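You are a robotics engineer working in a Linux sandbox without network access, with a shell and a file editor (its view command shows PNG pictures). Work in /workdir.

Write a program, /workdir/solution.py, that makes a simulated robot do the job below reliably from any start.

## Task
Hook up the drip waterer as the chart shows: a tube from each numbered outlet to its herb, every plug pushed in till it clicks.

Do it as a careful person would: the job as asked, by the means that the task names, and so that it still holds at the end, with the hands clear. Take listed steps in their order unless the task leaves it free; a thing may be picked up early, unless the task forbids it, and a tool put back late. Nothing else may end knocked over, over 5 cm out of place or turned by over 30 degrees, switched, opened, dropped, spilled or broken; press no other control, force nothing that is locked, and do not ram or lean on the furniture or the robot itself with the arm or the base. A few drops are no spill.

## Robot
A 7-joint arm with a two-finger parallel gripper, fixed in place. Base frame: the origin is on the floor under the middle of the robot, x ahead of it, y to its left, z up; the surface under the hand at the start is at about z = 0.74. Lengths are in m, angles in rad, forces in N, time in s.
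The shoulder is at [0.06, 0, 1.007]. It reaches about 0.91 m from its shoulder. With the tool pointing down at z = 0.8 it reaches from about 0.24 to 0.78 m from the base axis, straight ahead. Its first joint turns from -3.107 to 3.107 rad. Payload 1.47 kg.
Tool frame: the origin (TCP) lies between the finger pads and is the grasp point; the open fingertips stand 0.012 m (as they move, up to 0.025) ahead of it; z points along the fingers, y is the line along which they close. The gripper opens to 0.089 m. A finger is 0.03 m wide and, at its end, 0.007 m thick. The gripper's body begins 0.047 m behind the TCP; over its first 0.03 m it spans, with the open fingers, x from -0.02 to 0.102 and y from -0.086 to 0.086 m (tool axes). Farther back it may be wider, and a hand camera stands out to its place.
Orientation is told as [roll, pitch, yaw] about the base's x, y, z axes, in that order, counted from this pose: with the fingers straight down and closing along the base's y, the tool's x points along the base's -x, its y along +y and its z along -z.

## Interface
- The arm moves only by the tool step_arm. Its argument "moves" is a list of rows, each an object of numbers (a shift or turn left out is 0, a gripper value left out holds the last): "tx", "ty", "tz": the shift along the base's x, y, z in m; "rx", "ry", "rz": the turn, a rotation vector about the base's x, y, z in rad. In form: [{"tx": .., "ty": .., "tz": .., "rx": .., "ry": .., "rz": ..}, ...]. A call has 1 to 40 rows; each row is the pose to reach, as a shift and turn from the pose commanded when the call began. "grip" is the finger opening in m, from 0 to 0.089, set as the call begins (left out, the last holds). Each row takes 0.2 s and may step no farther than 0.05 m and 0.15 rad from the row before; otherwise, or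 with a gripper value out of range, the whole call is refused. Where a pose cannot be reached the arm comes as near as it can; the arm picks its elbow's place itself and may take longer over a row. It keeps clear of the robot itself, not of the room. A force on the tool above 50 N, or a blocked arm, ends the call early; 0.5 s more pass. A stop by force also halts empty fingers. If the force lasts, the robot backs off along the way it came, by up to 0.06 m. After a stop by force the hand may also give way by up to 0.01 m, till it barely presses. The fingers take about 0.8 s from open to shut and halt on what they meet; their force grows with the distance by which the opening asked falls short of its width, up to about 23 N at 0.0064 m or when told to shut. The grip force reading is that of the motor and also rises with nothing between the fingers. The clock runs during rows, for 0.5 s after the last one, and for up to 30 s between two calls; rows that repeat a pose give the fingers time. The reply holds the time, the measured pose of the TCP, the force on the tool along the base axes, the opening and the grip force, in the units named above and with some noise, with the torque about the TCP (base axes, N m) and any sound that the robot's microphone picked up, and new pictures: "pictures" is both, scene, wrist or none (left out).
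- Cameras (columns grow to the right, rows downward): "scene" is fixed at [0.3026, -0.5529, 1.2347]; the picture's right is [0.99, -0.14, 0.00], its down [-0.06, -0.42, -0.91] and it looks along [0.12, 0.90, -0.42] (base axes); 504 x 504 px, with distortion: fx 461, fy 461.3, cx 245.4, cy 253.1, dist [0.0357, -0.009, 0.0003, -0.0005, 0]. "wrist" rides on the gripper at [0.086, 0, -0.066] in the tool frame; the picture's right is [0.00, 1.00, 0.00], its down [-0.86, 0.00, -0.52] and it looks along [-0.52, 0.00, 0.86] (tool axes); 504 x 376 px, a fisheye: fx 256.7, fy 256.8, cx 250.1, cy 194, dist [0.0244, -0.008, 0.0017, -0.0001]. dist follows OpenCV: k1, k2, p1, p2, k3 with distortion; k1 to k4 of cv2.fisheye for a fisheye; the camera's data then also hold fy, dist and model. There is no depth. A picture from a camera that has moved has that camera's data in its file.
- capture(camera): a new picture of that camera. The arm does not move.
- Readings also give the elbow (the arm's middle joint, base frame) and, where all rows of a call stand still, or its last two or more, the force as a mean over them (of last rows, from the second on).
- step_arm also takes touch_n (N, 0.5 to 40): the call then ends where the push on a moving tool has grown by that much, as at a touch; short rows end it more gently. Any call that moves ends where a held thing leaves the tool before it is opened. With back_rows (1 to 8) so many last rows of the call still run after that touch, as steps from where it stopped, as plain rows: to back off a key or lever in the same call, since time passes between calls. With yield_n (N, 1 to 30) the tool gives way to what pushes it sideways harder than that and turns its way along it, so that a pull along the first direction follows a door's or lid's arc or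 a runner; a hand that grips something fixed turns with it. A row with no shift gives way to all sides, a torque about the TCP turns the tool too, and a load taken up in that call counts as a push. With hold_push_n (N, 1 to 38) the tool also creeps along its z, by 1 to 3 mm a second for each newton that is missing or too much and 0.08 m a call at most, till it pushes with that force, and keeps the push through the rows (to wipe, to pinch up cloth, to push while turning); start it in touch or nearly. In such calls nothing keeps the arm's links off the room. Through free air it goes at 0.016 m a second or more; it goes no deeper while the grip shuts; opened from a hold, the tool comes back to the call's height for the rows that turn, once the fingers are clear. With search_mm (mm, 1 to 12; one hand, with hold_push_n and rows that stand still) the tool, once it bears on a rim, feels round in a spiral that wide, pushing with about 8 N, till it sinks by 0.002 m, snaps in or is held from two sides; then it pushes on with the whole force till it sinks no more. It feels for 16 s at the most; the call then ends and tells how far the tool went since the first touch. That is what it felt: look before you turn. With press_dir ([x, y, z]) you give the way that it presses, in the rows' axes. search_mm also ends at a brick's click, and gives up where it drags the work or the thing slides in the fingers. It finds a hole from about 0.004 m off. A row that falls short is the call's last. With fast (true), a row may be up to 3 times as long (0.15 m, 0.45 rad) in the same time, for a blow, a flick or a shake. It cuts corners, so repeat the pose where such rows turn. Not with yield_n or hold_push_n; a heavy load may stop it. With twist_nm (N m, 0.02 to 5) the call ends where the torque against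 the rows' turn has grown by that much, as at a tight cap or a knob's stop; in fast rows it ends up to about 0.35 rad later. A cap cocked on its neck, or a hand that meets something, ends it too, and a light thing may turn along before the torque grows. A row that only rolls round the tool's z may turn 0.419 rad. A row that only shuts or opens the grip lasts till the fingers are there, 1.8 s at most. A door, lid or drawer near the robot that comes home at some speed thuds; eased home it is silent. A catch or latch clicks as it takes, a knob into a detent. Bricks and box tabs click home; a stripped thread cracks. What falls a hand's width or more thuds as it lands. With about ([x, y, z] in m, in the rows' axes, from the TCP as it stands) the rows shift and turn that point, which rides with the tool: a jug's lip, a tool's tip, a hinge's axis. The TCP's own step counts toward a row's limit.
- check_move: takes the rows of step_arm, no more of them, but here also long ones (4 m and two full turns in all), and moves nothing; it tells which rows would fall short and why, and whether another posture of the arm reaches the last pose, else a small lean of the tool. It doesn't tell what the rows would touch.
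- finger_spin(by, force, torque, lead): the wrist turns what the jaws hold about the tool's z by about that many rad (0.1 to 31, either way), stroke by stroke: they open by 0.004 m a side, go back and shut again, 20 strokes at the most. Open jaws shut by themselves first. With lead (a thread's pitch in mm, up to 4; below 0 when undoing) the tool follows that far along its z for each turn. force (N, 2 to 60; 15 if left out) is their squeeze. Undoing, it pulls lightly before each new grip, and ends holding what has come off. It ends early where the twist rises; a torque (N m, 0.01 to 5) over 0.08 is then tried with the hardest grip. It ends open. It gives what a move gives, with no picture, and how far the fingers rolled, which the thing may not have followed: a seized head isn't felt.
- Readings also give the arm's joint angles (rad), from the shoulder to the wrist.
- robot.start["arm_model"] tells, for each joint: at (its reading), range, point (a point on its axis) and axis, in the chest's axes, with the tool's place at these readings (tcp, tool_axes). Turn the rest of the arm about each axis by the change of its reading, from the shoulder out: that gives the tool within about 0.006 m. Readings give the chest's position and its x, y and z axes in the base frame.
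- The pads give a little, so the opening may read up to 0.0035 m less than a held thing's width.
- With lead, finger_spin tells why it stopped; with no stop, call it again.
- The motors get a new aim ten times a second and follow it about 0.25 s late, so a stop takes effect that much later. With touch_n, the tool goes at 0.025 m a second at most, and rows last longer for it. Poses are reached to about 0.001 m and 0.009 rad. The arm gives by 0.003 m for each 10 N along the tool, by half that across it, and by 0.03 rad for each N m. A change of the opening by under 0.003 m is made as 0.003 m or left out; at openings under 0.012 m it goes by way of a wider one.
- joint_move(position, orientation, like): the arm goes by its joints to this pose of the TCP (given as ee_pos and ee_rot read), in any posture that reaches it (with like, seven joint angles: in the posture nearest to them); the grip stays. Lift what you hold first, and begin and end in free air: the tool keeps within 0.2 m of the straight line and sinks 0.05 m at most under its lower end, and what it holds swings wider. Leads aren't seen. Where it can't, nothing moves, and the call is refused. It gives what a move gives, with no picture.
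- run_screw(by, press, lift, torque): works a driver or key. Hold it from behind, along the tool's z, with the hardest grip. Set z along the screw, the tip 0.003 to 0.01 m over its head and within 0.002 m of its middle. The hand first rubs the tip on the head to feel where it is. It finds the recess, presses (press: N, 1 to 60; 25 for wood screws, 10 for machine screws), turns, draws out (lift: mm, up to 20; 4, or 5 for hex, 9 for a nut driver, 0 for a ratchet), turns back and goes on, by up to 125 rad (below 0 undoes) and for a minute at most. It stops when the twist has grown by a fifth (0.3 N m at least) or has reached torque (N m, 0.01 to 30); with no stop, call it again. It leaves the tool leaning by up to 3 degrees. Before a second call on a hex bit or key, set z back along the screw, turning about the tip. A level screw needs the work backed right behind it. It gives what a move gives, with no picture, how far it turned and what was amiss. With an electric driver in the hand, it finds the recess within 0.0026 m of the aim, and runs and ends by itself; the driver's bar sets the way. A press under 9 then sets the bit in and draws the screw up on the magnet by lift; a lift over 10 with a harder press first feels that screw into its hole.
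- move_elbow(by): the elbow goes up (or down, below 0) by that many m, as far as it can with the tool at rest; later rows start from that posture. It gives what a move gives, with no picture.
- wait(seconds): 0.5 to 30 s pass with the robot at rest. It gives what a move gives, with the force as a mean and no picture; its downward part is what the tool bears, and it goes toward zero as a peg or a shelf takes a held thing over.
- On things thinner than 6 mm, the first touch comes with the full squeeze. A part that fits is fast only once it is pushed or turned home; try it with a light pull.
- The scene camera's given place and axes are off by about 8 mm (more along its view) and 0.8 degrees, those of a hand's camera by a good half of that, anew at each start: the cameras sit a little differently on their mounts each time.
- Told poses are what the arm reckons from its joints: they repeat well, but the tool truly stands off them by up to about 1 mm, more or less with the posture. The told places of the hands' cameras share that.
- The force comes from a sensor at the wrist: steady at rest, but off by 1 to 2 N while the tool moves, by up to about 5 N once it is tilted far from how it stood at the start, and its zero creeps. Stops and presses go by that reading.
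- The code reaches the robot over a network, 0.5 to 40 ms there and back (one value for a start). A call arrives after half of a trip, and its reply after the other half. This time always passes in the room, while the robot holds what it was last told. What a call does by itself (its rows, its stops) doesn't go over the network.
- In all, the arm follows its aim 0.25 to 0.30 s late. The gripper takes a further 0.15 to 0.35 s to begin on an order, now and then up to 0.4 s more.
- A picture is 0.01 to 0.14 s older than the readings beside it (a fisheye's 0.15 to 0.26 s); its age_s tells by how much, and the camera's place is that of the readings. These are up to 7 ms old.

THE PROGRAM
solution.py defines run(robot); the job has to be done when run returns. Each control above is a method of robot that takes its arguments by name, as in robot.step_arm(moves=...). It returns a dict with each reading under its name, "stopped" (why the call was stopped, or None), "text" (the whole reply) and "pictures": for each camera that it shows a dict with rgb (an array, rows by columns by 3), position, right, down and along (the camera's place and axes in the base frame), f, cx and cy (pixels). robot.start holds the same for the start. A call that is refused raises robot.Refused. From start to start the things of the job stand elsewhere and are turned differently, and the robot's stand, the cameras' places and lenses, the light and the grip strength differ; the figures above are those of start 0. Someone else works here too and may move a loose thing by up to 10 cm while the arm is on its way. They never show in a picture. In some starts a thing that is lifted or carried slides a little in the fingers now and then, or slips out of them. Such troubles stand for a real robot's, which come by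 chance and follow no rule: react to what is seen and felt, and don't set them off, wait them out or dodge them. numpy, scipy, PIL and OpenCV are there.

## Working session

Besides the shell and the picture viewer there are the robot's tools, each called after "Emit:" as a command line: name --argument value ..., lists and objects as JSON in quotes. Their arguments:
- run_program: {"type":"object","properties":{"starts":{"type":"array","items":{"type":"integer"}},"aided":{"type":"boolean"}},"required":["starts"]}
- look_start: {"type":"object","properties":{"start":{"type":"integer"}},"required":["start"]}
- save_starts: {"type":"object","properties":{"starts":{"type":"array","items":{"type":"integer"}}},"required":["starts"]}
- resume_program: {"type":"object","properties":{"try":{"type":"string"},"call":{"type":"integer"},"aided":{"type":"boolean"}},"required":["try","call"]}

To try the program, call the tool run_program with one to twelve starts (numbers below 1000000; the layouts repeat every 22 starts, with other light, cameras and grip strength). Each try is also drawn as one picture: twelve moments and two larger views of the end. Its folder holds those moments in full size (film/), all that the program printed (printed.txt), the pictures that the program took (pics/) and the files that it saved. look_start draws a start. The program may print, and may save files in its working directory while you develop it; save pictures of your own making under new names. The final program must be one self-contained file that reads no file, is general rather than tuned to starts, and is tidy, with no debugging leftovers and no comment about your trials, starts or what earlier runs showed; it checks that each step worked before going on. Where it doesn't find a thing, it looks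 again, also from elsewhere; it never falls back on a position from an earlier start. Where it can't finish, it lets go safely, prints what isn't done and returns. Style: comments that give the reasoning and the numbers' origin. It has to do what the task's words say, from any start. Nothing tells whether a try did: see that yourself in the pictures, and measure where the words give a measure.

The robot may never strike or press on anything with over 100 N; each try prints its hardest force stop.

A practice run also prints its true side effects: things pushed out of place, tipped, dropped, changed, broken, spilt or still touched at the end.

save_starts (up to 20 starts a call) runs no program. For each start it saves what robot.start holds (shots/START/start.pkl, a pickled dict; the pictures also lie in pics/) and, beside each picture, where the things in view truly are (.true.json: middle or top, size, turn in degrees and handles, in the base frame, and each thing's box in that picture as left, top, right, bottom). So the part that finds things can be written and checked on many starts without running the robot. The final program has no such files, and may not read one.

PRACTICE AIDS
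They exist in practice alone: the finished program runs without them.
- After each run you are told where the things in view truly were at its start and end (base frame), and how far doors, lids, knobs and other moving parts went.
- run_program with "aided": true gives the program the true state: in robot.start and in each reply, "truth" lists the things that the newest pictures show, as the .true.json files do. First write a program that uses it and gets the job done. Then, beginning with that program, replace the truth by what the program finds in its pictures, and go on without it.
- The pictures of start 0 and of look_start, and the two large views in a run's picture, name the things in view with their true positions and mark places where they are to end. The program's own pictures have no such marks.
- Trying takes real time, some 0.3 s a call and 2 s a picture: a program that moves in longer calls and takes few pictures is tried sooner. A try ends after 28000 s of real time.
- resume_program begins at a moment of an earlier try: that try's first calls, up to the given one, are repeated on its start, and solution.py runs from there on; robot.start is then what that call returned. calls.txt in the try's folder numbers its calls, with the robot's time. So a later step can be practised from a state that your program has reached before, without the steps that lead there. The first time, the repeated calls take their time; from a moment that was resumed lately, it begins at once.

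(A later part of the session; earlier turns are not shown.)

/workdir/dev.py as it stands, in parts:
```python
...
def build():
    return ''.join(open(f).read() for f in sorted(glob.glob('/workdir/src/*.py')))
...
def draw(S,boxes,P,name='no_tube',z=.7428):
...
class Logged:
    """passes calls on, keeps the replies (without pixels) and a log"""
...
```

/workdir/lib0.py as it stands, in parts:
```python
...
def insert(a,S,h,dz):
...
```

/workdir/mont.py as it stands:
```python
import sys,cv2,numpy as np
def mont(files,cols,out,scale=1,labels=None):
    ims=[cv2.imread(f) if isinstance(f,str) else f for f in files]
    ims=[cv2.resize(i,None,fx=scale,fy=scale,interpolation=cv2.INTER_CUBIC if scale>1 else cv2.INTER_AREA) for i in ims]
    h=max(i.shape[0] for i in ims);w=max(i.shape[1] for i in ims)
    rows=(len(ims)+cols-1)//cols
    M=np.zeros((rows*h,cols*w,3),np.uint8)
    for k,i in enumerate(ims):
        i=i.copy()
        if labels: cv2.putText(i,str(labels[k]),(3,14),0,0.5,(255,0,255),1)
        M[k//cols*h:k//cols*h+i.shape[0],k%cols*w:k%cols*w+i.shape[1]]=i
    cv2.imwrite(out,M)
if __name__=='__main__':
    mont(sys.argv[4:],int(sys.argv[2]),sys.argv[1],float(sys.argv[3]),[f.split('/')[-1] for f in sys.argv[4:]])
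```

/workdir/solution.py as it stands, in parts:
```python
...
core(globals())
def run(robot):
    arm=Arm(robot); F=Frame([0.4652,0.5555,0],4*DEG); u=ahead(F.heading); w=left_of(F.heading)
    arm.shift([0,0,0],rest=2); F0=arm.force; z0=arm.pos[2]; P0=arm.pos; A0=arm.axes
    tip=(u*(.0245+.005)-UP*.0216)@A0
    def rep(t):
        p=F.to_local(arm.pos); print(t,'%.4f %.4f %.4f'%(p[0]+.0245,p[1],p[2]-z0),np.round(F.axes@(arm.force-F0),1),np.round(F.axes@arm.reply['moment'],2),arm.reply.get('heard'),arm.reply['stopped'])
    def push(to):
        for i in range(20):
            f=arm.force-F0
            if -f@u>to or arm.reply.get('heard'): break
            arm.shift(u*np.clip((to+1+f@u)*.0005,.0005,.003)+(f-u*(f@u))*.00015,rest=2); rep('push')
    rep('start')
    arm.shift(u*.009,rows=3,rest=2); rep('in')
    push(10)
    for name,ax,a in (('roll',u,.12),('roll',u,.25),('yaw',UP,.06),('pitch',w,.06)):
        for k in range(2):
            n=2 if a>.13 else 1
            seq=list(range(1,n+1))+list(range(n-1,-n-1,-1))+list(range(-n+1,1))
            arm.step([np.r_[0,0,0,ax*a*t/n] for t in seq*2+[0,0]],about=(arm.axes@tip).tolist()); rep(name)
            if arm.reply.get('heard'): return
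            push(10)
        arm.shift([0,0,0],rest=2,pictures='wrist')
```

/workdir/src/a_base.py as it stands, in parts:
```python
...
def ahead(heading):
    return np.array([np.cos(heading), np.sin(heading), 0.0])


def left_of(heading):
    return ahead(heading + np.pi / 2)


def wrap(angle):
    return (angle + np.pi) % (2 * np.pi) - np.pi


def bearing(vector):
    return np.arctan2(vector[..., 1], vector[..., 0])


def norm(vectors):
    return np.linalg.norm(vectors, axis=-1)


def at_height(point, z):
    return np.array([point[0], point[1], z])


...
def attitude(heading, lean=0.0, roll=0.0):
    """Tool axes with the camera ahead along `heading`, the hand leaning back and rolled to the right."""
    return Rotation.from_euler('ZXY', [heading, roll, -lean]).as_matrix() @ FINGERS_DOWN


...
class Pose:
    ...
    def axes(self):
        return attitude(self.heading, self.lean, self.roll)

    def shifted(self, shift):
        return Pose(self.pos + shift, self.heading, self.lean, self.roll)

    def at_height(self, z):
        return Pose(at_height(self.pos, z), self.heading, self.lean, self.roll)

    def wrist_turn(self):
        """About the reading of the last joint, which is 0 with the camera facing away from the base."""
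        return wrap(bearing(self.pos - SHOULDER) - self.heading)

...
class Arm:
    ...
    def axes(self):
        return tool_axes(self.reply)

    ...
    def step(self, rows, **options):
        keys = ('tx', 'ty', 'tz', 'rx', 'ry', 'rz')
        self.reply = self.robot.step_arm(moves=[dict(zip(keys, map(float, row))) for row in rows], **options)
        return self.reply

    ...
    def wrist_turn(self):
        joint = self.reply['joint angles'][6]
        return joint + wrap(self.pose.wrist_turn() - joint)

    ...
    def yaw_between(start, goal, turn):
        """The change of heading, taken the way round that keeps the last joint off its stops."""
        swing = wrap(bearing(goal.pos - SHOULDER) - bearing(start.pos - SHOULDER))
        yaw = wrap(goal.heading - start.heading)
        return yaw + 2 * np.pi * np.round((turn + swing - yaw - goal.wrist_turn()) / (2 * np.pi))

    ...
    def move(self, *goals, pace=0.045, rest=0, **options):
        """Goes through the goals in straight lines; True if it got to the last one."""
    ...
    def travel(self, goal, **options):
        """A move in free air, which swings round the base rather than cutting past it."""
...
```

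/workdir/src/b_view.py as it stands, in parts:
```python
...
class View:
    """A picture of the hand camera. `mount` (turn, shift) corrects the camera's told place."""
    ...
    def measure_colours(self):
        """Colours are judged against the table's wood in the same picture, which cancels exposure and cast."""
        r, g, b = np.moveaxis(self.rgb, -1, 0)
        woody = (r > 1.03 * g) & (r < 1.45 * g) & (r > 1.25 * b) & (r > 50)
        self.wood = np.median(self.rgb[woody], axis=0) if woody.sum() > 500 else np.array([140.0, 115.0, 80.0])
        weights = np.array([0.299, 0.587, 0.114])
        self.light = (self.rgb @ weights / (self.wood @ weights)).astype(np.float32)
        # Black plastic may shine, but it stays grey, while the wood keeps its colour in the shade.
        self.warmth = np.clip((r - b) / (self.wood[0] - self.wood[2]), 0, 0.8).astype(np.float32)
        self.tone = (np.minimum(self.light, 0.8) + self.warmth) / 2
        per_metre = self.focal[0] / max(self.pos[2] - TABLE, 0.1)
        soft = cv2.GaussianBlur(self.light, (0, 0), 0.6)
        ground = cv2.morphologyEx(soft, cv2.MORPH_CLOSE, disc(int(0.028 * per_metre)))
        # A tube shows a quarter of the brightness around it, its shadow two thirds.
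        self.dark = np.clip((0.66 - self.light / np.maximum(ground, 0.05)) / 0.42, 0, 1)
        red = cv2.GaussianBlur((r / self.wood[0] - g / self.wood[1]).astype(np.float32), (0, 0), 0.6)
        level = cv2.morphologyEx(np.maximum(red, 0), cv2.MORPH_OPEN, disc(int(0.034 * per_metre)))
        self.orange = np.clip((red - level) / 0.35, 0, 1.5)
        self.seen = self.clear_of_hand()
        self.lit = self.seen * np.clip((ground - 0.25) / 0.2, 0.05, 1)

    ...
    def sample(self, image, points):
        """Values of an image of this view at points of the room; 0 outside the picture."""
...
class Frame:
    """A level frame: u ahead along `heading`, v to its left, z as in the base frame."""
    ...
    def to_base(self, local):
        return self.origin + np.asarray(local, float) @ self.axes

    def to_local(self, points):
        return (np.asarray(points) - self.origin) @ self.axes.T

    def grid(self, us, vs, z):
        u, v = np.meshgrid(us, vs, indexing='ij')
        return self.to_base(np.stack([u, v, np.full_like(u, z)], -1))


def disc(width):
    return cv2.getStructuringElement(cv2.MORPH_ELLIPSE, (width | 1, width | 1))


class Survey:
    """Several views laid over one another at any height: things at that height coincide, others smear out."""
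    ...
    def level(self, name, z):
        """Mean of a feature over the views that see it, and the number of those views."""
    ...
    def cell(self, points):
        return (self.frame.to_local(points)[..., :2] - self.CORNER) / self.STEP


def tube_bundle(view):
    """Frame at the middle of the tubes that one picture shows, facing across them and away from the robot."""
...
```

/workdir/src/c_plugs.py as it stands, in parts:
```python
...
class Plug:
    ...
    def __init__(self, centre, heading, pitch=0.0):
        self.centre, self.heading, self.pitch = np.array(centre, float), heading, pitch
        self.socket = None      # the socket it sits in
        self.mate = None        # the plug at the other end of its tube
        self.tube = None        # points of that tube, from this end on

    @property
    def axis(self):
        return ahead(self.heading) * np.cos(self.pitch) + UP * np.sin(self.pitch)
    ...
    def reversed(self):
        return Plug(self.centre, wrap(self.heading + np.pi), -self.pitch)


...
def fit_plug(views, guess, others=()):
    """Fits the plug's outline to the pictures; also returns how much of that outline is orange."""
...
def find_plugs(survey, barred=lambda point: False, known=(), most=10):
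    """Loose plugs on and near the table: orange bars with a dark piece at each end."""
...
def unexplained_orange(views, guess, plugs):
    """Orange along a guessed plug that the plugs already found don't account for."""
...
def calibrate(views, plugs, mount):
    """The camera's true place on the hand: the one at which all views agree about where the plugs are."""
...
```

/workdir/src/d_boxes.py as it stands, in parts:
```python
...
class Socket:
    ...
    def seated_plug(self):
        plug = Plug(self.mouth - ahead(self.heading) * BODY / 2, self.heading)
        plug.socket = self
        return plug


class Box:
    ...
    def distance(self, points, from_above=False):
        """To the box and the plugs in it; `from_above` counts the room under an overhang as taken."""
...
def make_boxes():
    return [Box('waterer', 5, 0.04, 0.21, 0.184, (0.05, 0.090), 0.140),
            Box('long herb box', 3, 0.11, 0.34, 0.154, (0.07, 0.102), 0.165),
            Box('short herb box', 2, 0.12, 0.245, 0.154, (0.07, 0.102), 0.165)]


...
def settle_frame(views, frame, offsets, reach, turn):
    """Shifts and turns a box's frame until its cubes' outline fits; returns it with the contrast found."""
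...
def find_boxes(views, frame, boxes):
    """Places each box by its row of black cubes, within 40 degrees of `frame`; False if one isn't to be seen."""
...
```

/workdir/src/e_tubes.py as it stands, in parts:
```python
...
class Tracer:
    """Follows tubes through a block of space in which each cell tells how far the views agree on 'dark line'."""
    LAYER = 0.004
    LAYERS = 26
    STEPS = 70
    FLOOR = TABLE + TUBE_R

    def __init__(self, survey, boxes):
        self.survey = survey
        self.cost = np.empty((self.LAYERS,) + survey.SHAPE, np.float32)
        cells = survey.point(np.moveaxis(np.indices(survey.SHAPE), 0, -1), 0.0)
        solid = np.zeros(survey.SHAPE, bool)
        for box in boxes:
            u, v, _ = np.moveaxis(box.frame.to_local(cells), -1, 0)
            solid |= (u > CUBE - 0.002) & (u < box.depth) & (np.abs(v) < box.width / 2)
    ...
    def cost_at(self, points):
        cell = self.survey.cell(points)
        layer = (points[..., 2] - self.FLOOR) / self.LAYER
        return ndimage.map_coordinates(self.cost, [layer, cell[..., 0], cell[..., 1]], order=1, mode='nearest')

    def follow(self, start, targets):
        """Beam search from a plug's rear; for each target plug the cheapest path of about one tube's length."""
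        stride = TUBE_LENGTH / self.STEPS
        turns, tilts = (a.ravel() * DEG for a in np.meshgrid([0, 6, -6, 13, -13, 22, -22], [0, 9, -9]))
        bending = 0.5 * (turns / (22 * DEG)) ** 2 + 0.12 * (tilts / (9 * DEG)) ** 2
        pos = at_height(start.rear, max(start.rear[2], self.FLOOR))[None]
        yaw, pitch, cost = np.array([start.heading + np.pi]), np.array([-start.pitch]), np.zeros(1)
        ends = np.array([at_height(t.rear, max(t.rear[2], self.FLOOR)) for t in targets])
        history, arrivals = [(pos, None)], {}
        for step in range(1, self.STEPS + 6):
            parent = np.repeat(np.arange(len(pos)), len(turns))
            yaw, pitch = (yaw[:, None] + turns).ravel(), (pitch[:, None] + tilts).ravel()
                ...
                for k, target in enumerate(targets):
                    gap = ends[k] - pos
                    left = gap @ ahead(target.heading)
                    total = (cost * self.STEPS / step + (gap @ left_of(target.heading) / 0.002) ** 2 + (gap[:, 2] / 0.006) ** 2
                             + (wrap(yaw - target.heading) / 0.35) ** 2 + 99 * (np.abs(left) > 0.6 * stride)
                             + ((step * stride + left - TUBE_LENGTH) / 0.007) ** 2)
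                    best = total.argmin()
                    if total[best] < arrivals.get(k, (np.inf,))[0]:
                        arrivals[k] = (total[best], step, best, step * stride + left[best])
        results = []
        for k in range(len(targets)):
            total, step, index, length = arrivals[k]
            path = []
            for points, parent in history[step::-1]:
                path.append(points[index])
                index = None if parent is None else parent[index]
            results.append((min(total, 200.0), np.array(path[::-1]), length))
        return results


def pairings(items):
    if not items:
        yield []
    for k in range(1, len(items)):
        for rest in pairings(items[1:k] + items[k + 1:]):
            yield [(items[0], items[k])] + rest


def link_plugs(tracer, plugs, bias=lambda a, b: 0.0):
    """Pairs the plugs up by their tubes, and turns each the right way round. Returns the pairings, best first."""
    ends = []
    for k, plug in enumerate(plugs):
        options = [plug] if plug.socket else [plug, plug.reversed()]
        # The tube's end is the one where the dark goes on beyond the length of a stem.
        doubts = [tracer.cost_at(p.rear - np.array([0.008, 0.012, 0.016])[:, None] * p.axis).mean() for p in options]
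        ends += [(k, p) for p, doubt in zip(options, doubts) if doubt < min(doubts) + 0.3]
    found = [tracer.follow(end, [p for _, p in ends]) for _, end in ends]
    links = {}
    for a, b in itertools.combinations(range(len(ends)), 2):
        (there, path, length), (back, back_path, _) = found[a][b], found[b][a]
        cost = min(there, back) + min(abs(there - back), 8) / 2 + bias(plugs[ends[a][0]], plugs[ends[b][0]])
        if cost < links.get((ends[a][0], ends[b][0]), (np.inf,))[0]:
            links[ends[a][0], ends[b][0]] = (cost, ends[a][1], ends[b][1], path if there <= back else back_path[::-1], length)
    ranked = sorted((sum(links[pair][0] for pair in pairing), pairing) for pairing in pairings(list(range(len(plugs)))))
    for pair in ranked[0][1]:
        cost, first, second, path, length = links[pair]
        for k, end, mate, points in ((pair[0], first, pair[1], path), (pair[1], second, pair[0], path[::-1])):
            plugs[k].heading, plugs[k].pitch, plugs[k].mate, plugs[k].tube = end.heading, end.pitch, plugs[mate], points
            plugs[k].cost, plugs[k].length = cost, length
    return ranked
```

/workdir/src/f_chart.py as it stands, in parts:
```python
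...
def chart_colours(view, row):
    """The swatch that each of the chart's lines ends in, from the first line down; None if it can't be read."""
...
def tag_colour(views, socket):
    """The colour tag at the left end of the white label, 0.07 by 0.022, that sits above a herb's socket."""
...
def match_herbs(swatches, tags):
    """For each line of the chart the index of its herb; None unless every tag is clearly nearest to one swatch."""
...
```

View /workdir/v/a.png

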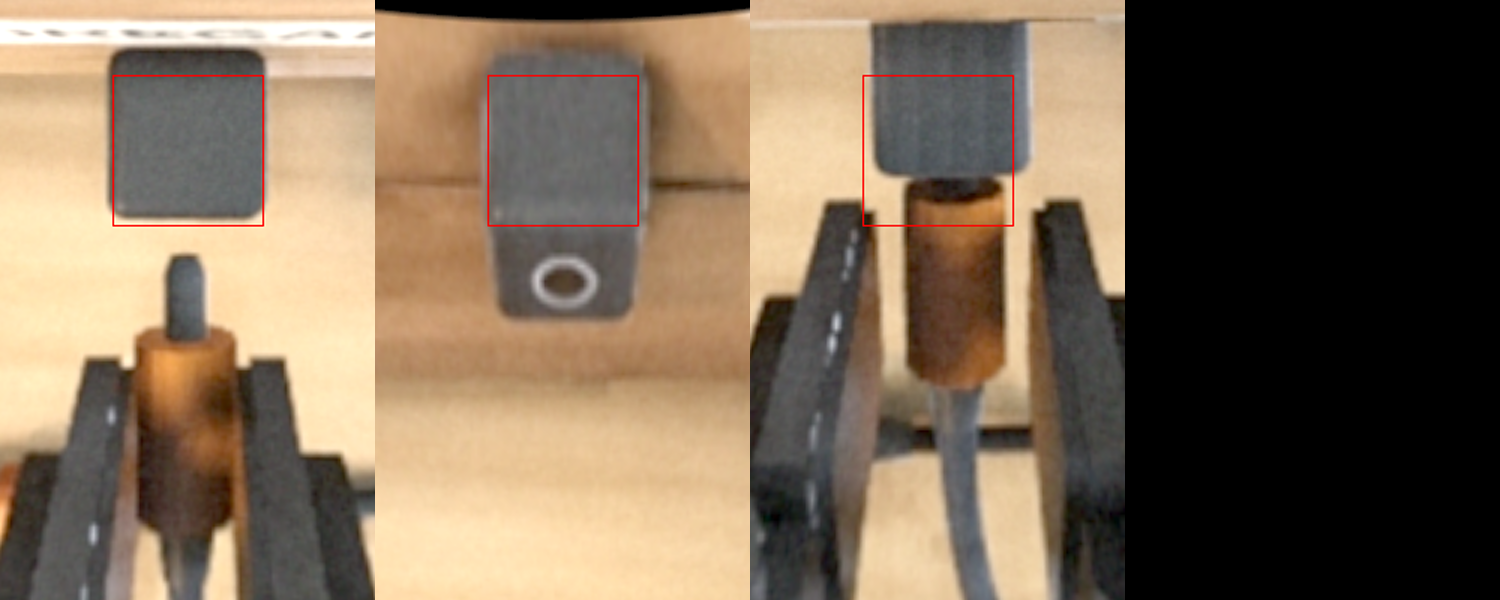

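```bash
cd /workdir; python - <<'E'
s=open('src/e_tubes.py').read()
a=s.index("def link_plugs")
s=s[:a]+'''def link_plugs(tracer, plugs, bias):
    """Pairs the plugs up by their tubes and turns each the right way round. `bias` adds to a pair's cost."""
    ends = []
    for k, plug in enumerate(plugs):
        options = [plug] if plug.socket else [plug, plug.reversed()]
        # The tube's end is the one where the dark goes on beyond the length of a stem.
        doubts = [tracer.cost_at(p.rear - np.array([0.008, 0.012, 0.016])[:, None] * p.axis).mean() for p in options]
        ends += [(k, p) for p, doubt in zip(options, doubts) if doubt < min(doubts) + 0.3]
    found = [tracer.follow(end, [p for _, p in ends]) for _, end in ends]
    links = {}
    for a, b in itertools.combinations(range(len(ends)), 2):
        (there, path), (back, back_path) = found[a][b], found[b][a]
        pair = ends[a][0], ends[b][0]
        cost = min(there, back) + min(abs(there - back), 8) / 2 + bias(plugs[pair[0]], plugs[pair[1]])
        if cost < links.get(pair, (np.inf,))[0]:
            links[pair] = (cost, ends[a][1], ends[b][1], path if there <= back else back_path[::-1])
    ranked = sorted((sum(links[pair][0] for pair in pairing), pairing) for pairing in pairings(list(range(len(plugs)))))
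    for total, pairing in ranked[::-1]:
        for a, b in pairing:
            plugs[a].regret[plugs[b]] = plugs[b].regret[plugs[a]] = total - ranked[0][0]
    for a, b in ranked[0][1]:
        cost, first, second, path = links[a, b]
        for plug, end, mate, points in ((plugs[a], first, plugs[b], path), (plugs[b], second, plugs[a], path[::-1])):
            plug.heading, plug.pitch, plug.mate, plug.tube = end.heading, end.pitch, mate, points
            plug.cost = cost  #dbg
'''
s=s.replace("arrivals[k] = (total[best], step, best, step * stride + left[best])","arrivals[k] = (total[best], step, best)")
s=s.replace("total, step, index, length = arrivals[k]","total, step, index = arrivals[k]")
s=s.replace("np.array(path[::-1]), length))","np.array(path[::-1])))")
open('src/e_tubes.py','w').write(s)
s=open('src/c_plugs.py').read()
s=s.replace("""from this end on
""","""from this end on
        self.regret = {}        # by how much the tubes fit worse if another plug is taken as the mate
        self.troubles = 0       # failed tries at taking it where it lies now
""")
open('src/c_plugs.py','w').write(s)
E
cat > src/g_grasp.py <<'E'


# ---------------------------------------------------------------- grasps

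TIP = 0.025             # how far the nearly shut fingertips stand ahead of the TCP
PAD = 0.015             # half a finger's width
FINGER = 0.007          # its thickness
PLUG_GAP = 0.021        # the opening with which the fingers come down round a plug
TUBE_GAP = 0.014        # and round a tube


def hand_points(opening):
    """Points over the fingers, their links, the palm and the camera, in the tool frame."""
    half = opening / 2
    blocks = [((-PAD, PAD), (half, half + FINGER), (-0.014, TIP)), ((-0.011, 0.011), (half, half + 0.012), (-0.014, 0.01)),
              ((-0.035, 0.035), (0.0, 0.049), (-0.12, -0.047)), ((0.072, 0.105), (0.0, 0.022), (-0.095, -0.055))]
    for t in np.linspace(0, 1, 5):
        y, z = half + 0.012 + t * (0.048 - half), -0.014 - t * 0.026
        blocks.append(((-0.008, 0.008), (y, y), (z, z)))
    points = np.concatenate([list(itertools.product(*[np.linspace(a, b, int((b - a) / 0.015) + 2) for a, b in block]))
                             for block in blocks])
    return np.r_[points, points * [1, -1, 1]]


HAND = hand_points(PLUG_GAP)


def strain(pose):
    """0 for an easy pose, 1 or more for one that the arm can't take."""
    stretch = pose.stretch()
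    return max(0.0, (stretch - 0.55) / 0.08, (0.28 - stretch) / 0.07, (abs(pose.wrist_turn()) - 2.4) / 0.4)


def awkwardness(pose, boxes):
    """Cost of bringing the hand down to a pose, infinite if it would touch a box or is out of reach."""
    if strain(pose) >= 1:
        return np.inf
    points = pose.pos + HAND @ pose.axes.T
    room = min(box.distance(points, from_above=True).min() for box in boxes)
    return np.inf if room < 0.003 else strain(pose) ** 2 + max(0.0, 1 - room / 0.01)


def pinch_pose(point, heading, lean, roll, tip_z):
    """The pads' lowest corner is `tip_z` high, and the middle of their ends is over the line through `point`."""
    pose = Pose(point, heading, lean, roll)
    up = attitude(heading, 0.0, roll) @ [0, 0, -1]
    corners = np.array([[x, y, TIP] for x in (-PAD, PAD) for y in (-1, 1)]) * [1, PLUG_GAP / 2 + FINGER, 1]
    rise = (tip_z - point[2] - (corners @ pose.axes[2]).min()) / up[2]
    return pose.shifted(up * rise - ahead(heading) * TIP * np.sin(lean))


class Hold:
    """Where a plug sits between the pads: its shoulder in the tool frame, and the lean at which it is level."""

    def __init__(self, pose, plug):
        self.shoulder = (plug.shoulder - pose.pos) @ pose.axes * [1, 0, 1]
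        self.lean = pose.lean - plug.pitch

    def pose_for(self, shoulder, heading, roll=0.0):
        pose = Pose(shoulder, heading, self.lean, roll)
        return pose.shifted(-pose.axes @ self.shoulder)


def insertion_roll(hold, socket, boxes):
    """The roll about the plug's axis that suits a socket best, with room to twist either way, and its cost."""
    options = []
    for roll in np.array([0, 12, -12, 24, -24, 36, -36]) * DEG:
        # The pads end 0.002 behind the shoulder, so the hand is tried a little short of home.
        poses = [hold.pose_for(socket.mouth - ahead(socket.heading) * 0.004, socket.heading, roll + twist)
                 for twist in (-TWIST, TWIST)]
        options.append((max(awkwardness(pose, boxes) for pose in poses) + 0.6 * abs(roll), roll))
        if options[-1][0] < 0.7 and roll == 0:
            break
    return min(options)


TWIST = 0.22


def plan_plug_grasp(plug, socket, boxes):
    """Cost and pose of the grasp from which the plug can go into the socket: camera ahead, hand leaning back."""
    best = (np.inf, None)
    for lean in np.array([18, 25, 32, 39]) * DEG:
        point = plug.shoulder - ahead(plug.heading) * (PAD * np.cos(lean) + 0.002)
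        poses = [pinch_pose(point, plug.heading, lean, roll, TABLE + 0.0008) for roll in np.array([0, 9, -9]) * DEG]
        cost, pose = min(((awkwardness(p, boxes) + 3 * abs(p.roll) + 2 * (lean - 18 * DEG), p) for p in poses),
                         key=lambda option: option[0])
        if cost < best[0]:
            cost += insertion_roll(Hold(pose, plug), socket, boxes)[0]
            best = min(best, (cost, pose), key=lambda option: option[0])
    return best


def plan_pinch(point, heading, boxes, leans, rolls, tip_z):
    """Cost and pose of a grasp that only serves to move something; the camera may face either way."""
    poses = [pinch_pose(point, way, lean * DEG, roll * DEG, tip_z)
             for way in (heading, wrap(heading + np.pi)) for lean in leans for roll in rolls]
    return min(((awkwardness(p, boxes) + abs(p.lean) + 2 * abs(p.roll) + 0.05 * abs(p.wrist_turn()), p) for p in poses),
               key=lambda option: option[0])


class Clutter:
    """Everything on the table but one plug and the first `own` metres of its tube, as seen from above."""

    def __init__(self, plugs, plug, own):
        points = [np.full((1, 2), 9.0)]
        for other in plugs:
            if other is not plug:
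                outline = [other.centre + other.axis * s + left_of(other.heading) * t
                           for s in (-0.01, -0.003, 0.003, 0.01) for t in (-0.005, 0.005)]
                points.append(np.array(outline + [other.centre + other.axis * s for s in (-0.018, 0.016, 0.021)])[:, :2])
            if other.tube is not None and other is not plug.mate:
                tube = np.concatenate([other.tube, (other.tube[1:] + other.tube[:-1]) / 2])
                if other is plug:
                    along = np.r_[np.arange(len(other.tube)), np.arange(len(other.tube) - 1) + 0.5] * Tracer.STRIDE
                    tube = tube[along > own]
                points.append(tube[:, :2])
        self.tree = cKDTree(np.concatenate(points))

    def room(self, centres, headings, spots=(-0.016, -0.007, 0.002, 0.011)):
        """Free width on either side of a plug lying there, or of a piece of tube."""
        ways = np.stack([np.cos(headings), np.sin(headings)], -1)
        points = np.asarray(centres)[..., None, :2] + np.array(spots)[:, None] * ways[..., None, :]
        return self.tree.query(points)[0].min(-1) - TUBE_R


def free_width(view, plug):
    """How far to either side of a plug the bare table reaches, in a picture taken from straight above it."""
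    along, aside = np.arange(-0.023, 0.022, 0.001), np.arange(-0.03, 0.0301, 0.0005)
    points = Frame(plug.centre, plug.heading).grid(along, aside, plug.centre[2] - 0.002)
    taken = np.maximum(view.sample(view.rubber, points), view.sample(view.orange, points)) > 0.5
    taken &= np.abs(aside) > np.where(np.abs(along) < BODY / 2 + 0.003, PLUG_R + 0.0025, 0.0075)[:, None]
    return np.abs(aside)[ndimage.binary_opening(taken, np.ones((3, 3))).any(0)].min(initial=0.03)


def dragged(chain, shifts):
    """Where a chain of points ends up when its first one is pulled along each of the shifts."""
    chains = np.repeat(chain[None, :, :2], len(shifts), axis=0)
    lengths = norm(np.diff(chain, axis=0))
    for _ in range(20):
        chains[:, 0] += shifts[:, :2] / 20
        for k, length in enumerate(lengths):
            link = chains[:, k + 1] - chains[:, k]
            chains[:, k + 1] = chains[:, k] + link * (length / np.maximum(norm(link), 1e-6))[:, None]
    return chains
E
python - <<'E'
s=open('/workdir/src/e_tubes.py').read()
s=s.replace("    STEPS = 70\n","    STEPS = 70\n    STRIDE = TUBE_LENGTH / STEPS\n").replace("        stride = TUBE_LENGTH / self.STEPS\n","        stride = self.STRIDE\n")
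open('/workdir/src/e_tubes.py','w').write(s)
s=open('/workdir/src/b_view.py').read()
s=s.replace("""        red = cv2.Gauss""","""        # Close up, deep shadows are told from rubber by their colour.
        soft_rgb = cv2.GaussianBlur(self.rgb, (0, 0), 0.8)
        brown = (1 - (soft_rgb[..., 2] + 3) / (soft_rgb[..., 0] + 3)) / (1 - self.wood[2] / self.wood[0])
        self.rubber = (np.clip(2 - 2 * brown, 0, 1) * np.clip(2 * self.dark, 0, 1)).astype(np.float32)
        red = cv2.Gauss""")
open('/workdir/src/b_view.py','w').write(s)
E
```

```text
(no output)
```

```bash
cd /workdir; cat > src/h_bench.py <<'E'


# ---------------------------------------------------------------- what is where

class Setback(Exception):
    """A step didn't work out. The hand is empty and clear, and the bench has to be looked over again."""


class Bench:
    # Camera places (u, v) in the row's frame. They are staggered, so that no tube runs along all baselines.
    SWEEP = [(0.0, 0.28), (-0.14, 0.22), (-0.22, 0.03), (0.03, -0.05), (-0.12, -0.25), (0.02, -0.38)]
    SECOND_LOOK = [(-0.16, -0.45), (-0.30, -0.20), (-0.07, 0.08), (-0.30, 0.25), (-0.10, 0.45)]

    def __init__(self, arm):
        self.arm, self.mount, self.boxes = arm, np.zeros(6), make_boxes()
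        self.row = None         # frame at the middle outlet, facing the row of boxes
        self.partner = {}       # the socket at the other end of each socket's tube, by the chart
        self.plugs = []
        self.survey = self.to_edge = None

    def view(self):
        return View(self.arm.reply, self.mount)

    def look(self, camera, heading, lean):
        """A picture with open fingers from as near to a place of the camera as the arm gets with ease."""
        pose = Pose(camera, heading, lean)
        pose = pose.shifted(-pose.axes @ CAMERA_IN_TOOL)
        outward = 0.005 * ahead(bearing(pose.pos - SHOULDER))
        while pose.stretch() > 0.61:
            pose = pose.shifted(-outward)
        while pose.stretch() < 0.26:
            pose = pose.shifted(outward)
        if not self.arm.travel(pose, rest=2, grip=WIDE_OPEN, pictures='wrist'):
            self.arm.shift([0, 0, 0], rest=2, pictures='wrist')
        return self.view()

    def sweep(self, spots, z=1.10):
        """Pictures from several places, each tilted so that the sockets stay inside its upper edge."""
        places = [self.row.to_base([u, v, z]) for u, v in spots]
        order = range(len(spots))[::1 if norm(places[0] - self.arm.pos) < norm(places[-1] - self.arm.pos) else -1]
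        return [self.look(places[k], self.row.heading, np.arctan2(0.09 - spots[k][0], z - 0.81) - 10 * DEG) for k in order]

    def find_row(self):
        """The tubes lie in front of the boxes and along them, which tells where to look for those."""
        frame, here = tube_bundle(self.view()), bearing(self.arm.pos - SHOULDER)
        for swing in (0, -0.8, 0.8, -1.6, 1.6, -2.2):
            if frame is None:
                heading = np.clip(here + swing, -2.2, 2.2)
                frame = tube_bundle(self.look(at_height(SHOULDER + 0.45 * ahead(heading), 1.2), heading, 12 * DEG))
            if frame is not None:
                views = [self.look(frame.to_base([0.12, 0, 1.2]), frame.heading, 12 * DEG)]
                frame = tube_bundle(views[0]) or frame
                self.row = Frame(frame.to_base([0.14, 0, 0]), frame.heading)
                if self.place_boxes(views + self.sweep([(0, -0.2), (0, 0.2)], 1.17), views):
                    ends = sorted((s.mouth for s in self.sockets), key=lambda p: p @ left_of(self.row.heading))
                    self.row = Frame(self.boxes[0].frame.origin, bearing(ends[-1] - ends[0]) - np.pi / 2)
                    return views
                frame = None
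        raise Setback('the waterer and the herb boxes were not found')

    def place_boxes(self, views, kept=None):
        for spots in ([], [(0.02, -0.3), (0.04, 0.0), (0.02, 0.3)], [(0.09, 0.25), (0.1, -0.02), (0.09, -0.3)]):
            views = views + (self.sweep(spots, 1.15) if spots else [])
            if find_boxes(views, self.row, self.boxes):
                if kept is not None:
                    kept[:] = views
                return True
        return False

    @property
    def sockets(self):
        return [socket for box in self.boxes for socket in box.sockets]

    def study(self):
        """The first look round: the boxes, the camera's own place, the tubes and the chart."""
        high = self.find_row()
        views = self.sweep(self.SWEEP)
        for _ in range(2):
            plugs = find_plugs(Survey(views, self.row), self.inside_a_box)
            if len(plugs) >= 5:
                self.mount = calibrate(high + views, plugs, self.mount)
        say('mount', self.mount.round(4))  #dbg
        self.take_stock(views)
        self.read_chart(views)

    def read_chart(self, views):
        outlets, herbs = self.sockets[:5], self.sockets[5:]
        for v, z, lean in ((0.0, 1.27, 58), (-0.12, 1.25, 62), (0.12, 1.22, 62), (-0.25, 1.27, 58)):
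            swatches = chart_colours(self.look(self.row.to_base([0, v, z]), self.row.heading, lean * DEG), self.row)
            order = match_herbs(swatches, [tag_colour(views, herb) for herb in herbs])
            if order:
                for number, (outlet, k) in enumerate(zip(outlets, order), 1):
                    outlet.name, herbs[k].name = f'outlet {number}', f'the herb of outlet {number}'
                    self.partner.update({outlet: herbs[k], herbs[k]: outlet})
                return
            if swatches is not None:
                views = views + [self.look(box.frame.to_base([-0.18, v / 2, 1.03]), box.frame.heading, 40 * DEG)
                                 for box in self.boxes[1:]]
        raise Setback('the chart could not be matched with the labels')

    def inside_a_box(self, point):
        """The labels' red and orange tags are no plugs."""
        return min(box.distance(point) for box in self.boxes) < 0.004

    def take_stock(self, views=None):
        """Finds the boxes, all ten plugs and the tubes between them anew."""
        views = views or self.sweep(self.SWEEP)
        if not self.place_boxes(views):
            raise Setback('the boxes were not found again')
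        for more in ([], self.SECOND_LOOK):
            views = views + (self.sweep(more, 1.05) if more else [])
            self.survey = Survey(views, self.row)
            for socket in self.sockets:
                socket.plugged = socket.plugged and unexplained_orange(views, socket.seated_plug(), []) > 0.25
            plugs = [socket.seated_plug() for socket in self.sockets if socket.plugged]
            plugs += find_plugs(self.survey, self.inside_a_box, plugs, 10 - len(plugs))
            if len(plugs) == 10:
                break
        else:
            keep('lost', self, plugs)  #dbg
            raise Setback(f'only {len(plugs)} of the ten plugs were found')
        before = self.recognise(plugs)
        # What earlier looks said about the pairs counts too, but no more than a clear new look can overrule.
        link_plugs(Tracer(self.survey, self.boxes), plugs,
                   lambda a, b: min([old.regret.get(mate, 30) for old in before[a] for mate in before[b]] + [30]) / 2)
        self.plugs = plugs
        warmth, count = self.survey.level('warmth', TABLE)
        table = cv2.morphologyEx(((warmth > 0.4) & (count > 0.5)).astype(np.uint8), cv2.MORPH_CLOSE, disc(21))
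        self.to_edge = ndimage.distance_transform_edt(table) * self.survey.STEP
        keep('stock', self, plugs)  #dbg

    def recognise(self, plugs):
        """For each plug, the plugs of the last look that it may be: one if it lies where it lay."""
        before = {}
        for plug in plugs:
            for old in self.plugs:
                if (old.socket is plug.socket and (plug.socket or norm(old.centre - plug.centre) < 0.009)
                        and abs(np.sin(old.heading - plug.heading)) < 0.4):
                    before[plug], plug.troubles = [old], old.troubles
        moved = [old for old in self.plugs if [old] not in before.values()]
        return {plug: before.get(plug, moved) for plug in plugs}

    def edge_distance(self, points):
        return ndimage.map_coordinates(self.to_edge, np.moveaxis(self.survey.cell(np.atleast_2d(points)), -1, 0), order=1)

    def open_links(self):
        return [(outlet, self.partner[outlet]) for outlet in self.sockets[:5]
                if not (outlet.plugged and self.partner[outlet].plugged)]
E
cat > src/i_job.py <<'E'


# ---------------------------------------------------------------- the job

CARRY_Z = TABLE + 0.105     # of a carried plug: over the tubes that arch down from the sockets, and the rims
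FREE_Z = TABLE + 0.23       # of the TCP: the hand may go anywhere at this height
ROOM = PLUG_GAP / 2 + FINGER


class Job:
    def __init__(self, robot):
        self.arm = Arm(robot)
        self.bench = Bench(self.arm)

    # -------- choosing

    def hindrance(self, plug, socket):
        """0 for a plug that can be taken as it lies, 1 if it has to be moved first."""
        bench = self.bench
        if (plug.troubles or abs(plug.centre[2] - TABLE - PLUG_R) > 0.005 or bench.edge_distance(plug.centre)[0] < 0.015
                or plan_plug_grasp(plug, socket, bench.boxes)[1] is None):
            return 1.0
        room = Clutter(bench.plugs, plug, 0.06).room(plug.centre, plug.heading)
        return float(np.clip((ROOM + 0.004 - room) / 0.01, 0, 1))

    def choose(self):
        """The next plug and its socket. A tube that has been begun is finished first."""
        bench = self.bench
        loose = [plug for plug in bench.plugs if not plug.socket]
        for plug in loose:
            if plug.mate.socket and not bench.partner[plug.mate.socket].plugged:
                return plug, bench.partner[plug.mate.socket]
        # Short links go first: their loops stay near the waterer, off the plugs that still lie about.
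        links = [link for link in bench.open_links() if not (link[0].plugged or link[1].plugged)]
        spans = [norm(outlet.mouth - herb.mouth) for outlet, herb in links]
        options = []
        for (outlet, herb), span in zip(links, spans):
            for plug in loose:
                # The plugs keep their sides, so that the tube hangs in an open U.
                if span < min(spans) + 0.12 and not plug.mate.socket and \
                        (plug.centre - plug.mate.centre) @ (herb.mouth - outlet.mouth) > 0:
                    way = norm(plug.centre - herb.mouth) + norm(plug.mate.centre - outlet.mouth)
                    at_herb, at_outlet = self.hindrance(plug, herb), self.hindrance(plug.mate, outlet)
                    options.append((way + at_herb + 0.5 * at_outlet, plug, herb))
                    options.append((way + at_outlet + 0.7 * at_herb + 0.3, plug.mate, outlet))
        if not options:
            raise Setback('the tubes do not lead where they should')
        return min(options, key=lambda option: option[0])[1:]

    # -------- taking hold and letting go

    def look_down_at(self, point, pose, pictures=2):
        """Close pictures of a point: one from the side for its height, the last from straight above."""
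        aside = 0.08 * ahead(self.bench.row.heading) * (1 if norm((point - SHOULDER)[:2]) < 0.36 else -1)
        camera = at_height(point, TABLE + 0.235)
        return [self.bench.look(camera + shift, pose.heading, max(pose.lean, 10 * DEG)) for shift in (aside, 0)[-pictures:]]

    def look_closely(self, plug, pose):
        """Places a plug exactly, and returns the picture from above it."""
        views = self.look_down_at(plug.centre, pose)
        seen, share = fit_plug(views, plug, [other for other in self.bench.plugs if other is not plug])
        say('close', share, (seen.centre - plug.centre).round(4), seen.centre[2], wrap(seen.heading - plug.heading) / DEG, seen.pitch / DEG)  #dbg
        if share < 0.55 or norm(seen.centre - plug.centre) > 0.012 or abs(wrap(seen.heading - plug.heading)) > 0.4:
            self.let_go()
            raise Setback('a plug is no longer where it was')
        plug.centre, plug.heading, plug.pitch = seen.centre, seen.heading, seen.pitch
        return views[-1]

    def pinch(self, pose, gap, widths, touch=True):
        """Comes down round something and grips it. True if the fingers then read a width in the range given."""
        arm, up = self.arm, attitude(pose.heading, 0.0, pose.roll) @ [0, 0, -1]
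        over = pose.shifted(up * 0.03)
        if not (arm.move(over.at_height(max(arm.pos[2], over.pos[2])), rest=4, grip=gap)
                and arm.move(over, pose.shifted(up * 0.009), pace=0.025)):
            return False
        arm.move(pose.shifted(-up * 0.005 * touch), pace=0.0015, touch_n=3)
        say('touch', arm.pos - pose.pos, arm.reply['stopped'])  #dbg
        if (arm.pos - pose.pos) @ up > 0.002 or norm(arm.pos - pose.pos) > 0.007:
            return False
        if touch:
            arm.shift(up * 0.0008)
        arm.shift([0, 0, 0], grip=0.0, pictures='wrist')
        return widths[0] < arm.opening < widths[1]

    def let_go(self):
        """Opens just enough to clear what was held, and rises."""
        arm = self.arm
        if arm.opening < PLUG_GAP - 0.003:
            arm.shift([0, 0, 0], grip=PLUG_GAP + 0.001 if arm.opening > 0.009 else TUBE_GAP)
        pose = arm.pose
        if pose.pos[2] < FREE_Z:
            clear = pose.shifted(attitude(pose.heading, 0.0, pose.roll) @ [0, 0, -0.03])
            arm.move(clear, self.within_reach(clear.at_height(max(FREE_Z, clear.pos[2]))), pace=0.03)

    @staticmethod
    def within_reach(pose):
        outward = 0.005 * ahead(bearing(pose.pos - SHOULDER))
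        while pose.stretch() > 0.63:
            pose = pose.shifted(-outward)
        while pose.stretch() < 0.21:
            pose = pose.shifted(outward)
        return pose

    def take(self, plug, socket):
        """Grips a plug for its socket and returns how it sits in the hand."""
        boxes = self.bench.boxes
        view = self.look_closely(plug, plan_plug_grasp(plug, socket, boxes)[1])
        pose = plan_plug_grasp(plug, socket, boxes)[1]
        say('free', free_width(view, plug), pose and (pose.lean / DEG, pose.roll / DEG, pose.stretch()))  #dbg
        if (pose is None or free_width(view, plug) < ROOM - 0.001 or abs(plug.centre[2] - TABLE - PLUG_R) > 0.004
                or not self.pinch(pose, PLUG_GAP, (0.013, 0.0162))):
            plug.troubles += 1
            self.let_go()
            raise Setback('a plug could not be gripped where it lay')
        # The fingers have just touched the table, which gives the height better than the pictures do.
        tips = self.arm.pos[2] - pose.pos[2]
        if plug.centre[2] < TABLE + PLUG_R + 0.0015 and abs(plug.pitch) < 4 * DEG:
            plug.centre[2], plug.pitch = TABLE + PLUG_R + tips, 0.0
        return Hold(self.arm.pose, plug)

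    def spot_cost(self, plug, centres, headings, own):
        """How poor a place on the table is for taking a plug up again."""
        bench = self.bench
        centres = np.c_[centres[:, :2], np.full(len(centres), TABLE + PLUG_R)]
        out = centres - SHOULDER
        reach = norm(out[:, :2])
        shortfalls = [(0.036 - Clutter(bench.plugs, plug, own).room(centres, headings)) * 50,
                      (0.085 - np.min([box.distance(centres, from_above=True) for box in bench.boxes], axis=0)) * 25,
                      (0.05 - bench.edge_distance(centres)) * 40, (0.29 - reach) * 20, (reach - 0.72) * 15,
                      (np.abs(wrap(bearing(out) - headings)) - 2.2) * 2]
        if plug.mate.socket:
            shortfalls.append((norm(centres - plug.mate.rear) - 0.52) * 50)
        return np.maximum(shortfalls, 0).sum(0)

    def clear_spot(self, plug):
        """Cost, shift and turn to a better place. A tube gives way to the side, but springs back lengthwise."""
        shifts = Frame([0, 0, 0], plug.heading).grid(*[np.arange(-0.16, 0.161, 0.01)] * 2, 0.0).reshape(-1, 3)
        turns = np.arctan(shifts @ left_of(plug.heading) / 0.18)
        costs = (self.spot_cost(plug, plug.centre + shifts, plug.heading + turns, 0.3) + 3 * norm(shifts)
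                 + 3 * np.abs(shifts @ ahead(plug.heading)) + plug.troubles * (norm(shifts) < 0.025))
        best = costs.argmin()
        return costs[best], shifts[best], turns[best]

    def set_down(self, pose, over):
        """Takes what is held over to a pose on the table, `over` metres above it, and lets go there."""
        arm = self.arm
        arm.move(arm.pose.at_height(max(arm.pos[2], pose.pos[2] + over)), pace=0.01, touch_n=8)
        arm.move(pose.at_height(arm.pos[2]), pace=0.02, touch_n=8)
        arm.move(arm.pose.at_height(pose.pos[2] + 0.001), pace=0.005, touch_n=4)
        self.let_go()

    def rearrange(self, plug):
        """Moves a plug that can't be taken as it lies, by its top or by its tube, to where it can."""
        boxes, options = self.bench.boxes, []
        clutter = Clutter(self.bench.plugs, plug, 0.36)
        # Fingertips that stop 0.0015 below its axis pass over the tubes beside it, but not over one on top.
        others = [norm(other.centre - plug.centre) for other in self.bench.plugs if other is not plug]
        covered = clutter.room(plug.centre, plug.heading) < 0.004 and plug.centre[2] < TABLE + PLUG_R + 0.003
        if not covered and min(others) > 0.03 and abs(plug.pitch) < 20 * DEG:
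            cost, pose = plan_pinch(plug.centre, plug.heading, boxes, (0,), (0,), plug.centre[2] - 0.0018)
            options.append((cost + self.clear_spot(plug)[0] + 0.8 * (plug.troubles > 1), pose, None, None))
        shifts = Frame([0, 0, 0], 0.0).grid(*[np.arange(-0.18, 0.181, 0.015)] * 2, 0.0).reshape(-1, 3)
        tube, last = plug.tube, -9
        for k in range(3, 40):
            onward = bearing(tube[k + 2] - tube[k - 2])
            if (k < last + 5 or len(options) > 4 or tube[k, 2] > TABLE + 0.022 or self.bench.edge_distance(tube[k])[0] < 0.02
                    or clutter.room(tube[k], onward, (-0.01, 0, 0.01)) < TUBE_GAP / 2 + FINGER + 0.002):
                continue
            cost, pose = plan_pinch(at_height(tube[k], TABLE + TUBE_R), onward, boxes, (0, 20, 40), (0,), TABLE + 0.0008)
            if np.isfinite(cost):
                last = k
                chains = dragged(np.r_[tube[k:0:-2], [plug.rear, plug.centre]], shifts)
                costs = (self.spot_cost(plug, chains[:, -1], bearing(chains[:, -1] - chains[:, -2]), 0.36) + 3 * norm(shifts)
                         + 9 * (shifts @ ahead(onward) < -0.2 * norm(shifts)) + 9 * (norm(shifts) < 0.03)
                         + np.array([9 * (strain(pose.shifted(shift)) > 0.9) for shift in shifts])
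                         + 9 * (self.bench.edge_distance(tube[k] + shifts) < 0.02)
                         + 9 * (np.min([box.distance(tube[k] + shifts, True) for box in boxes], axis=0) < 0.07))
                options.append((cost + costs.min() + 0.4 + 0.015 * k, pose, k, shifts[costs.argmin()]))
        options = sorted((option for option in options if np.isfinite(option[0])), key=lambda option: option[0])
        say('rearrange', covered, plug.troubles, [(round(o[0], 2), o[2], o[3]) for o in options])  #dbg
        if not options:
            raise Setback('a plug lies where the hand can reach neither it nor its tube')
        _, pose, k, shift = options[max(plug.troubles - 2, 0) % len(options)]
        plug.troubles += 1
        if k is None:
            self.move_by_top(plug, pose)
        else:
            self.move_by_tube(tube[k], pose, shift)

    def move_by_top(self, plug, pose):
        self.look_closely(plug, pose)
        heading = plug.heading + np.pi * (np.cos(pose.heading - plug.heading) < 0)
        pose = pinch_pose(plug.centre, heading, 0.0, 0.0, max(plug.centre[2], TABLE + PLUG_R) - 0.0018)
        if not self.pinch(pose, PLUG_GAP, (0.011, 0.0175), touch=False):
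            self.let_go()
            raise Setback('a plug could not be picked out')
        _, shift, turn = self.clear_spot(plug)
        say('by top', shift, turn / DEG)  #dbg
        goal = Pose(pose.pos + shift + UP * (TABLE + PLUG_R - plug.centre[2]), heading + turn)
        self.set_down(goal, 0.025)
        plug.centre, plug.heading, plug.troubles = at_height(plug.centre + shift, TABLE + PLUG_R), plug.heading + turn, 0

    def move_by_tube(self, point, pose, shift):
        view = self.look_down_at(point, pose, 1)[0]
        aside = np.arange(-0.009, 0.0091, 0.0005)
        profile = view.sample(view.rubber, Frame(point, pose.heading).grid([-0.005, 0, 0.005], aside, point[2])).mean(0)
        profile = ndimage.uniform_filter1d(profile, 11)
        best = np.argmax(profile - 10 * np.abs(aside))
        say('by tube', point, shift, profile[best], aside[best])  #dbg
        pose = pose.shifted(left_of(pose.heading) * aside[best])
        if profile[best] < 0.4 or not self.pinch(pose, TUBE_GAP, (0.0025, 0.008)):
            self.let_go()
            raise Setback('a tube could not be gripped')
        self.set_down(pose.shifted(shift), 0.02)

    # -------- carrying and plugging in

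    def carry(self, plug, hold, socket):
        """Lifts the plug, turns it to face the row, and takes it along a lane 0.11 in front of the sockets."""
        arm, bench = self.arm, self.bench
        roll = insertion_roll(hold, socket, bench.boxes)[1]
        goal = at_height(socket.mouth - 0.06 * ahead(socket.heading), CARRY_Z)
        start = at_height(plug.shoulder - 0.015 * plug.axis, CARRY_Z)
        outward = -ahead(bench.row.heading)
        way = []
        for share in (0.25, 0.5, 0.75):
            point = start + (goal - start) * share
            room = min(box.distance(at_height(point, SOCKET_Z)) for box in bench.boxes)
            way.append(point + outward * max(0.09 - room, 0))
        first = hold.pose_for(start, plug.heading, arm.pose.roll)
        last = hold.pose_for(goal, socket.heading, roll)
        yaw = arm.yaw_between(first, last, arm.wrist_turn)
        poses = [hold.pose_for(point, plug.heading + yaw * share, roll * share) for point, share in zip(way, (0.5, 0.85, 1))]
        poses = [arm.pose.shifted(UP * 0.02)] + [self.within_reach(pose) for pose in [first] + poses + [last]]
        arrived = arm.move(*poses, pace=0.04, rest=2, touch_n=8, pictures='wrist')
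        if not arrived or arm.opening < 0.011:
            self.give_up_plug(plug, hold, 'a tube caught on the way')

    def give_up_plug(self, plug, hold, why):
        """Lays the plug down at the nearest clear place, if it is still in the hand."""
        arm = self.arm
        say('give up', why)  #dbg
        if arm.opening > 0.011:
            plug.centre = at_height(arm.pos + arm.axes @ hold.shoulder - ahead(arm.pose.heading) * BODY / 2, TABLE + PLUG_R)
            plug.heading, plug.pitch = arm.pose.heading, 0.0
            _, shift, turn = self.clear_spot(plug)
            plug.centre, plug.heading = plug.centre + shift, plug.heading + turn
            self.set_down(self.within_reach(hold.pose_for(plug.shoulder, plug.heading)), CARRY_Z - TABLE)
        self.let_go()
        raise Setback(why)

    def line_up(self, plug, hold, socket):
        """Brings the stem to 0.005 before the socket, going by pictures of its cube."""
        arm, box = self.arm, socket.box
        for offsets, reach, back in ((box.offsets, 0.009, 0.016), ([socket.offset], 0.004, None)):
            view = self.bench.view()
            frame, contrast = settle_frame([view], box.frame, offsets, reach, 0.0)
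            say('cube', round(contrast, 2), box.frame.to_local(frame.origin).round(4))  #dbg
            if contrast < 0.2:
                arm.move(arm.pose.shifted(UP * 0.04 - 0.03 * ahead(socket.heading)))
                self.give_up_plug(plug, hold, 'a box is no longer where it was')
            box.frame = frame
            if back:
                roll = insertion_roll(hold, socket, self.bench.boxes)[1]
                pose = hold.pose_for(socket.mouth - back * ahead(socket.heading), socket.heading, roll)
                if not arm.move(pose.shifted(UP * 0.02 - 0.005 * ahead(socket.heading)), pose, pace=0.02, rest=2,
                                touch_n=6, pictures='wrist'):
                    arm.move(arm.pose.shifted(UP * 0.04 - 0.03 * ahead(socket.heading)))
                    self.give_up_plug(plug, hold, 'something is in the way of a socket')

    def push_home(self, hold, socket):
        """Pushes the plug in with a to-and-fro twist; True at the click.

        The fit's friction is more than it takes to slide a herb box, about 12 N. A twist uses that friction
        up sideways, so that the plug creeps home under a lighter push.
        """
        arm, way, tare = self.arm, ahead(socket.heading), self.arm.force

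        def depth():
            return (arm.pos + arm.axes @ hold.shoulder - socket.mouth) @ way

        def report(tag):  #dbg
            say(tag, socket.box.frame.axes @ (arm.pos + arm.axes @ hold.shoulder - socket.mouth), (socket.box.frame.axes @ (arm.force - tare)).round(1), arm.reply['heard'])  #dbg

        arm.move(hold.pose_for(socket.mouth - 0.0065 * way, socket.heading, arm.pose.roll), pace=0.002, rest=2, touch_n=6)
        report('enter')  #dbg
        if depth() < -0.0095:
            return False
        clicked = False
        for attempt in range(16):
            force = arm.force - tare
            push = -force @ way
            # Arm and pads give about 0.0005 per newton along the plug, a third of that across it.
            advance = way * np.clip((9.5 + 0.5 * attempt - push) * 0.0005, 0, 0.005) + (force + push * way) * 0.00012
            twists = [0, 0.5, 1, 0.5, 0, -0.5, -1, -0.5, 0, 0.5, 1, 0.5, 0, -0.5, -1, -0.5, 0, 0, 0]
            arm.step([np.r_[advance, way * TWIST * t] for t in twists], about=(arm.axes @ hold.shoulder).tolist())
            report('twist')  #dbg
            clicked = 'snap' in str(arm.reply['heard']) or 'click' in str(arm.reply['heard'])
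            if clicked or depth() > 0.02 or arm.opening < 0.011:
                break
        force = arm.force - tare
        arm.shift(way * (force @ way) * 0.0004, rest=1)
        return clicked

    def connect(self, plug, socket):
        hold = self.take(plug, socket)
        self.carry(plug, hold, socket)
        self.line_up(plug, hold, socket)
        if not self.push_home(hold, socket):
            self.arm.move(self.arm.pose.shifted(-0.03 * ahead(socket.heading)), pace=0.005)
            self.give_up_plug(plug, hold, f'a plug did not click into {socket.name}')
        socket.plugged, plug.socket, plug.heading = True, socket, socket.heading
        self.let_go()

    def work(self):
        bench = self.bench
        bench.study()
        for _ in range(30):
            try:
                plug, socket = self.choose()
                say('== next', socket.name, bench.row.to_local(plug.centre).round(3), self.hindrance(plug, socket))  #dbg
                if self.hindrance(plug, socket) < 1:
                    self.connect(plug, socket)
                else:
                    self.rearrange(plug)
            except Setback as setback:
                say('SETBACK', setback)  #dbg
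            bench.take_stock()
            if not bench.open_links():
                return


def run(robot):
    job = Job(robot)
    try:
        job.work()
    except Setback as setback:
        print(f'Stopped: {setback}.')
    for outlet, herb in job.bench.open_links():
        print(f'Not done: the tube from {outlet.name} to its herb.')
E
cat >> dev.py <<'E'
def devrun(g,robot,fn=None):
    """runs the program with logging; g = its globals"""
    import traceback
    np.set_printoptions(precision=4,suppress=True,linewidth=200)
    if not isinstance(robot,Replay): robot=Logged(robot)
    def say(*a): robot.say(*[round(float(x),4) if isinstance(x,(float,np.floating)) else x for x in a])
    n=[0]
    def keep(tag,b,plugs):
        n[0]+=1
        say(tag,n[0],[x.quality for x in b.boxes],[(b.row.to_local(x.frame.origin)[:2].round(3).tolist(),round((x.frame.heading-b.row.heading)*57.3,1)) for x in b.boxes])
        if tag=='stock': say('   links',[(round(p.cost),round(sorted(p.regret.values())[1]),'S'*(bool(p.socket)+bool(p.mate.socket))) for i,p in enumerate(plugs) if p.mate in plugs[i:]])
        if not isinstance(robot,Replay): cv2.imwrite('map%02d.png'%n[0],draw(b.survey,b.boxes,plugs))
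    g['say']=say; g['keep']=keep
    try: (fn or g['run_'])(robot)
    except Exception: say(traceback.format_exc()); print(traceback.format_exc()[-600:])
E
cat > mk.py <<'E'
import sys
from dev import build
s=build()
if len(sys.argv)>1 and sys.argv[1]=='final':
    s=''.join(l for l in s.splitlines(True) if '#dbg' not in l)
    import re; s=re.sub(r'\n\n\n(?= +\S)','\n\n',s)
else:
    s=s.replace('def run(robot):','def run_(robot):')+"\n\ndef run(robot):\n    import sys; sys.path.insert(0,'/workdir')\n    import dev; dev.devrun(globals(),robot)\n"
open('solution.py','w').write(s)
E
python mk.py; python -c "import solution"
```

```text
(no output)
```

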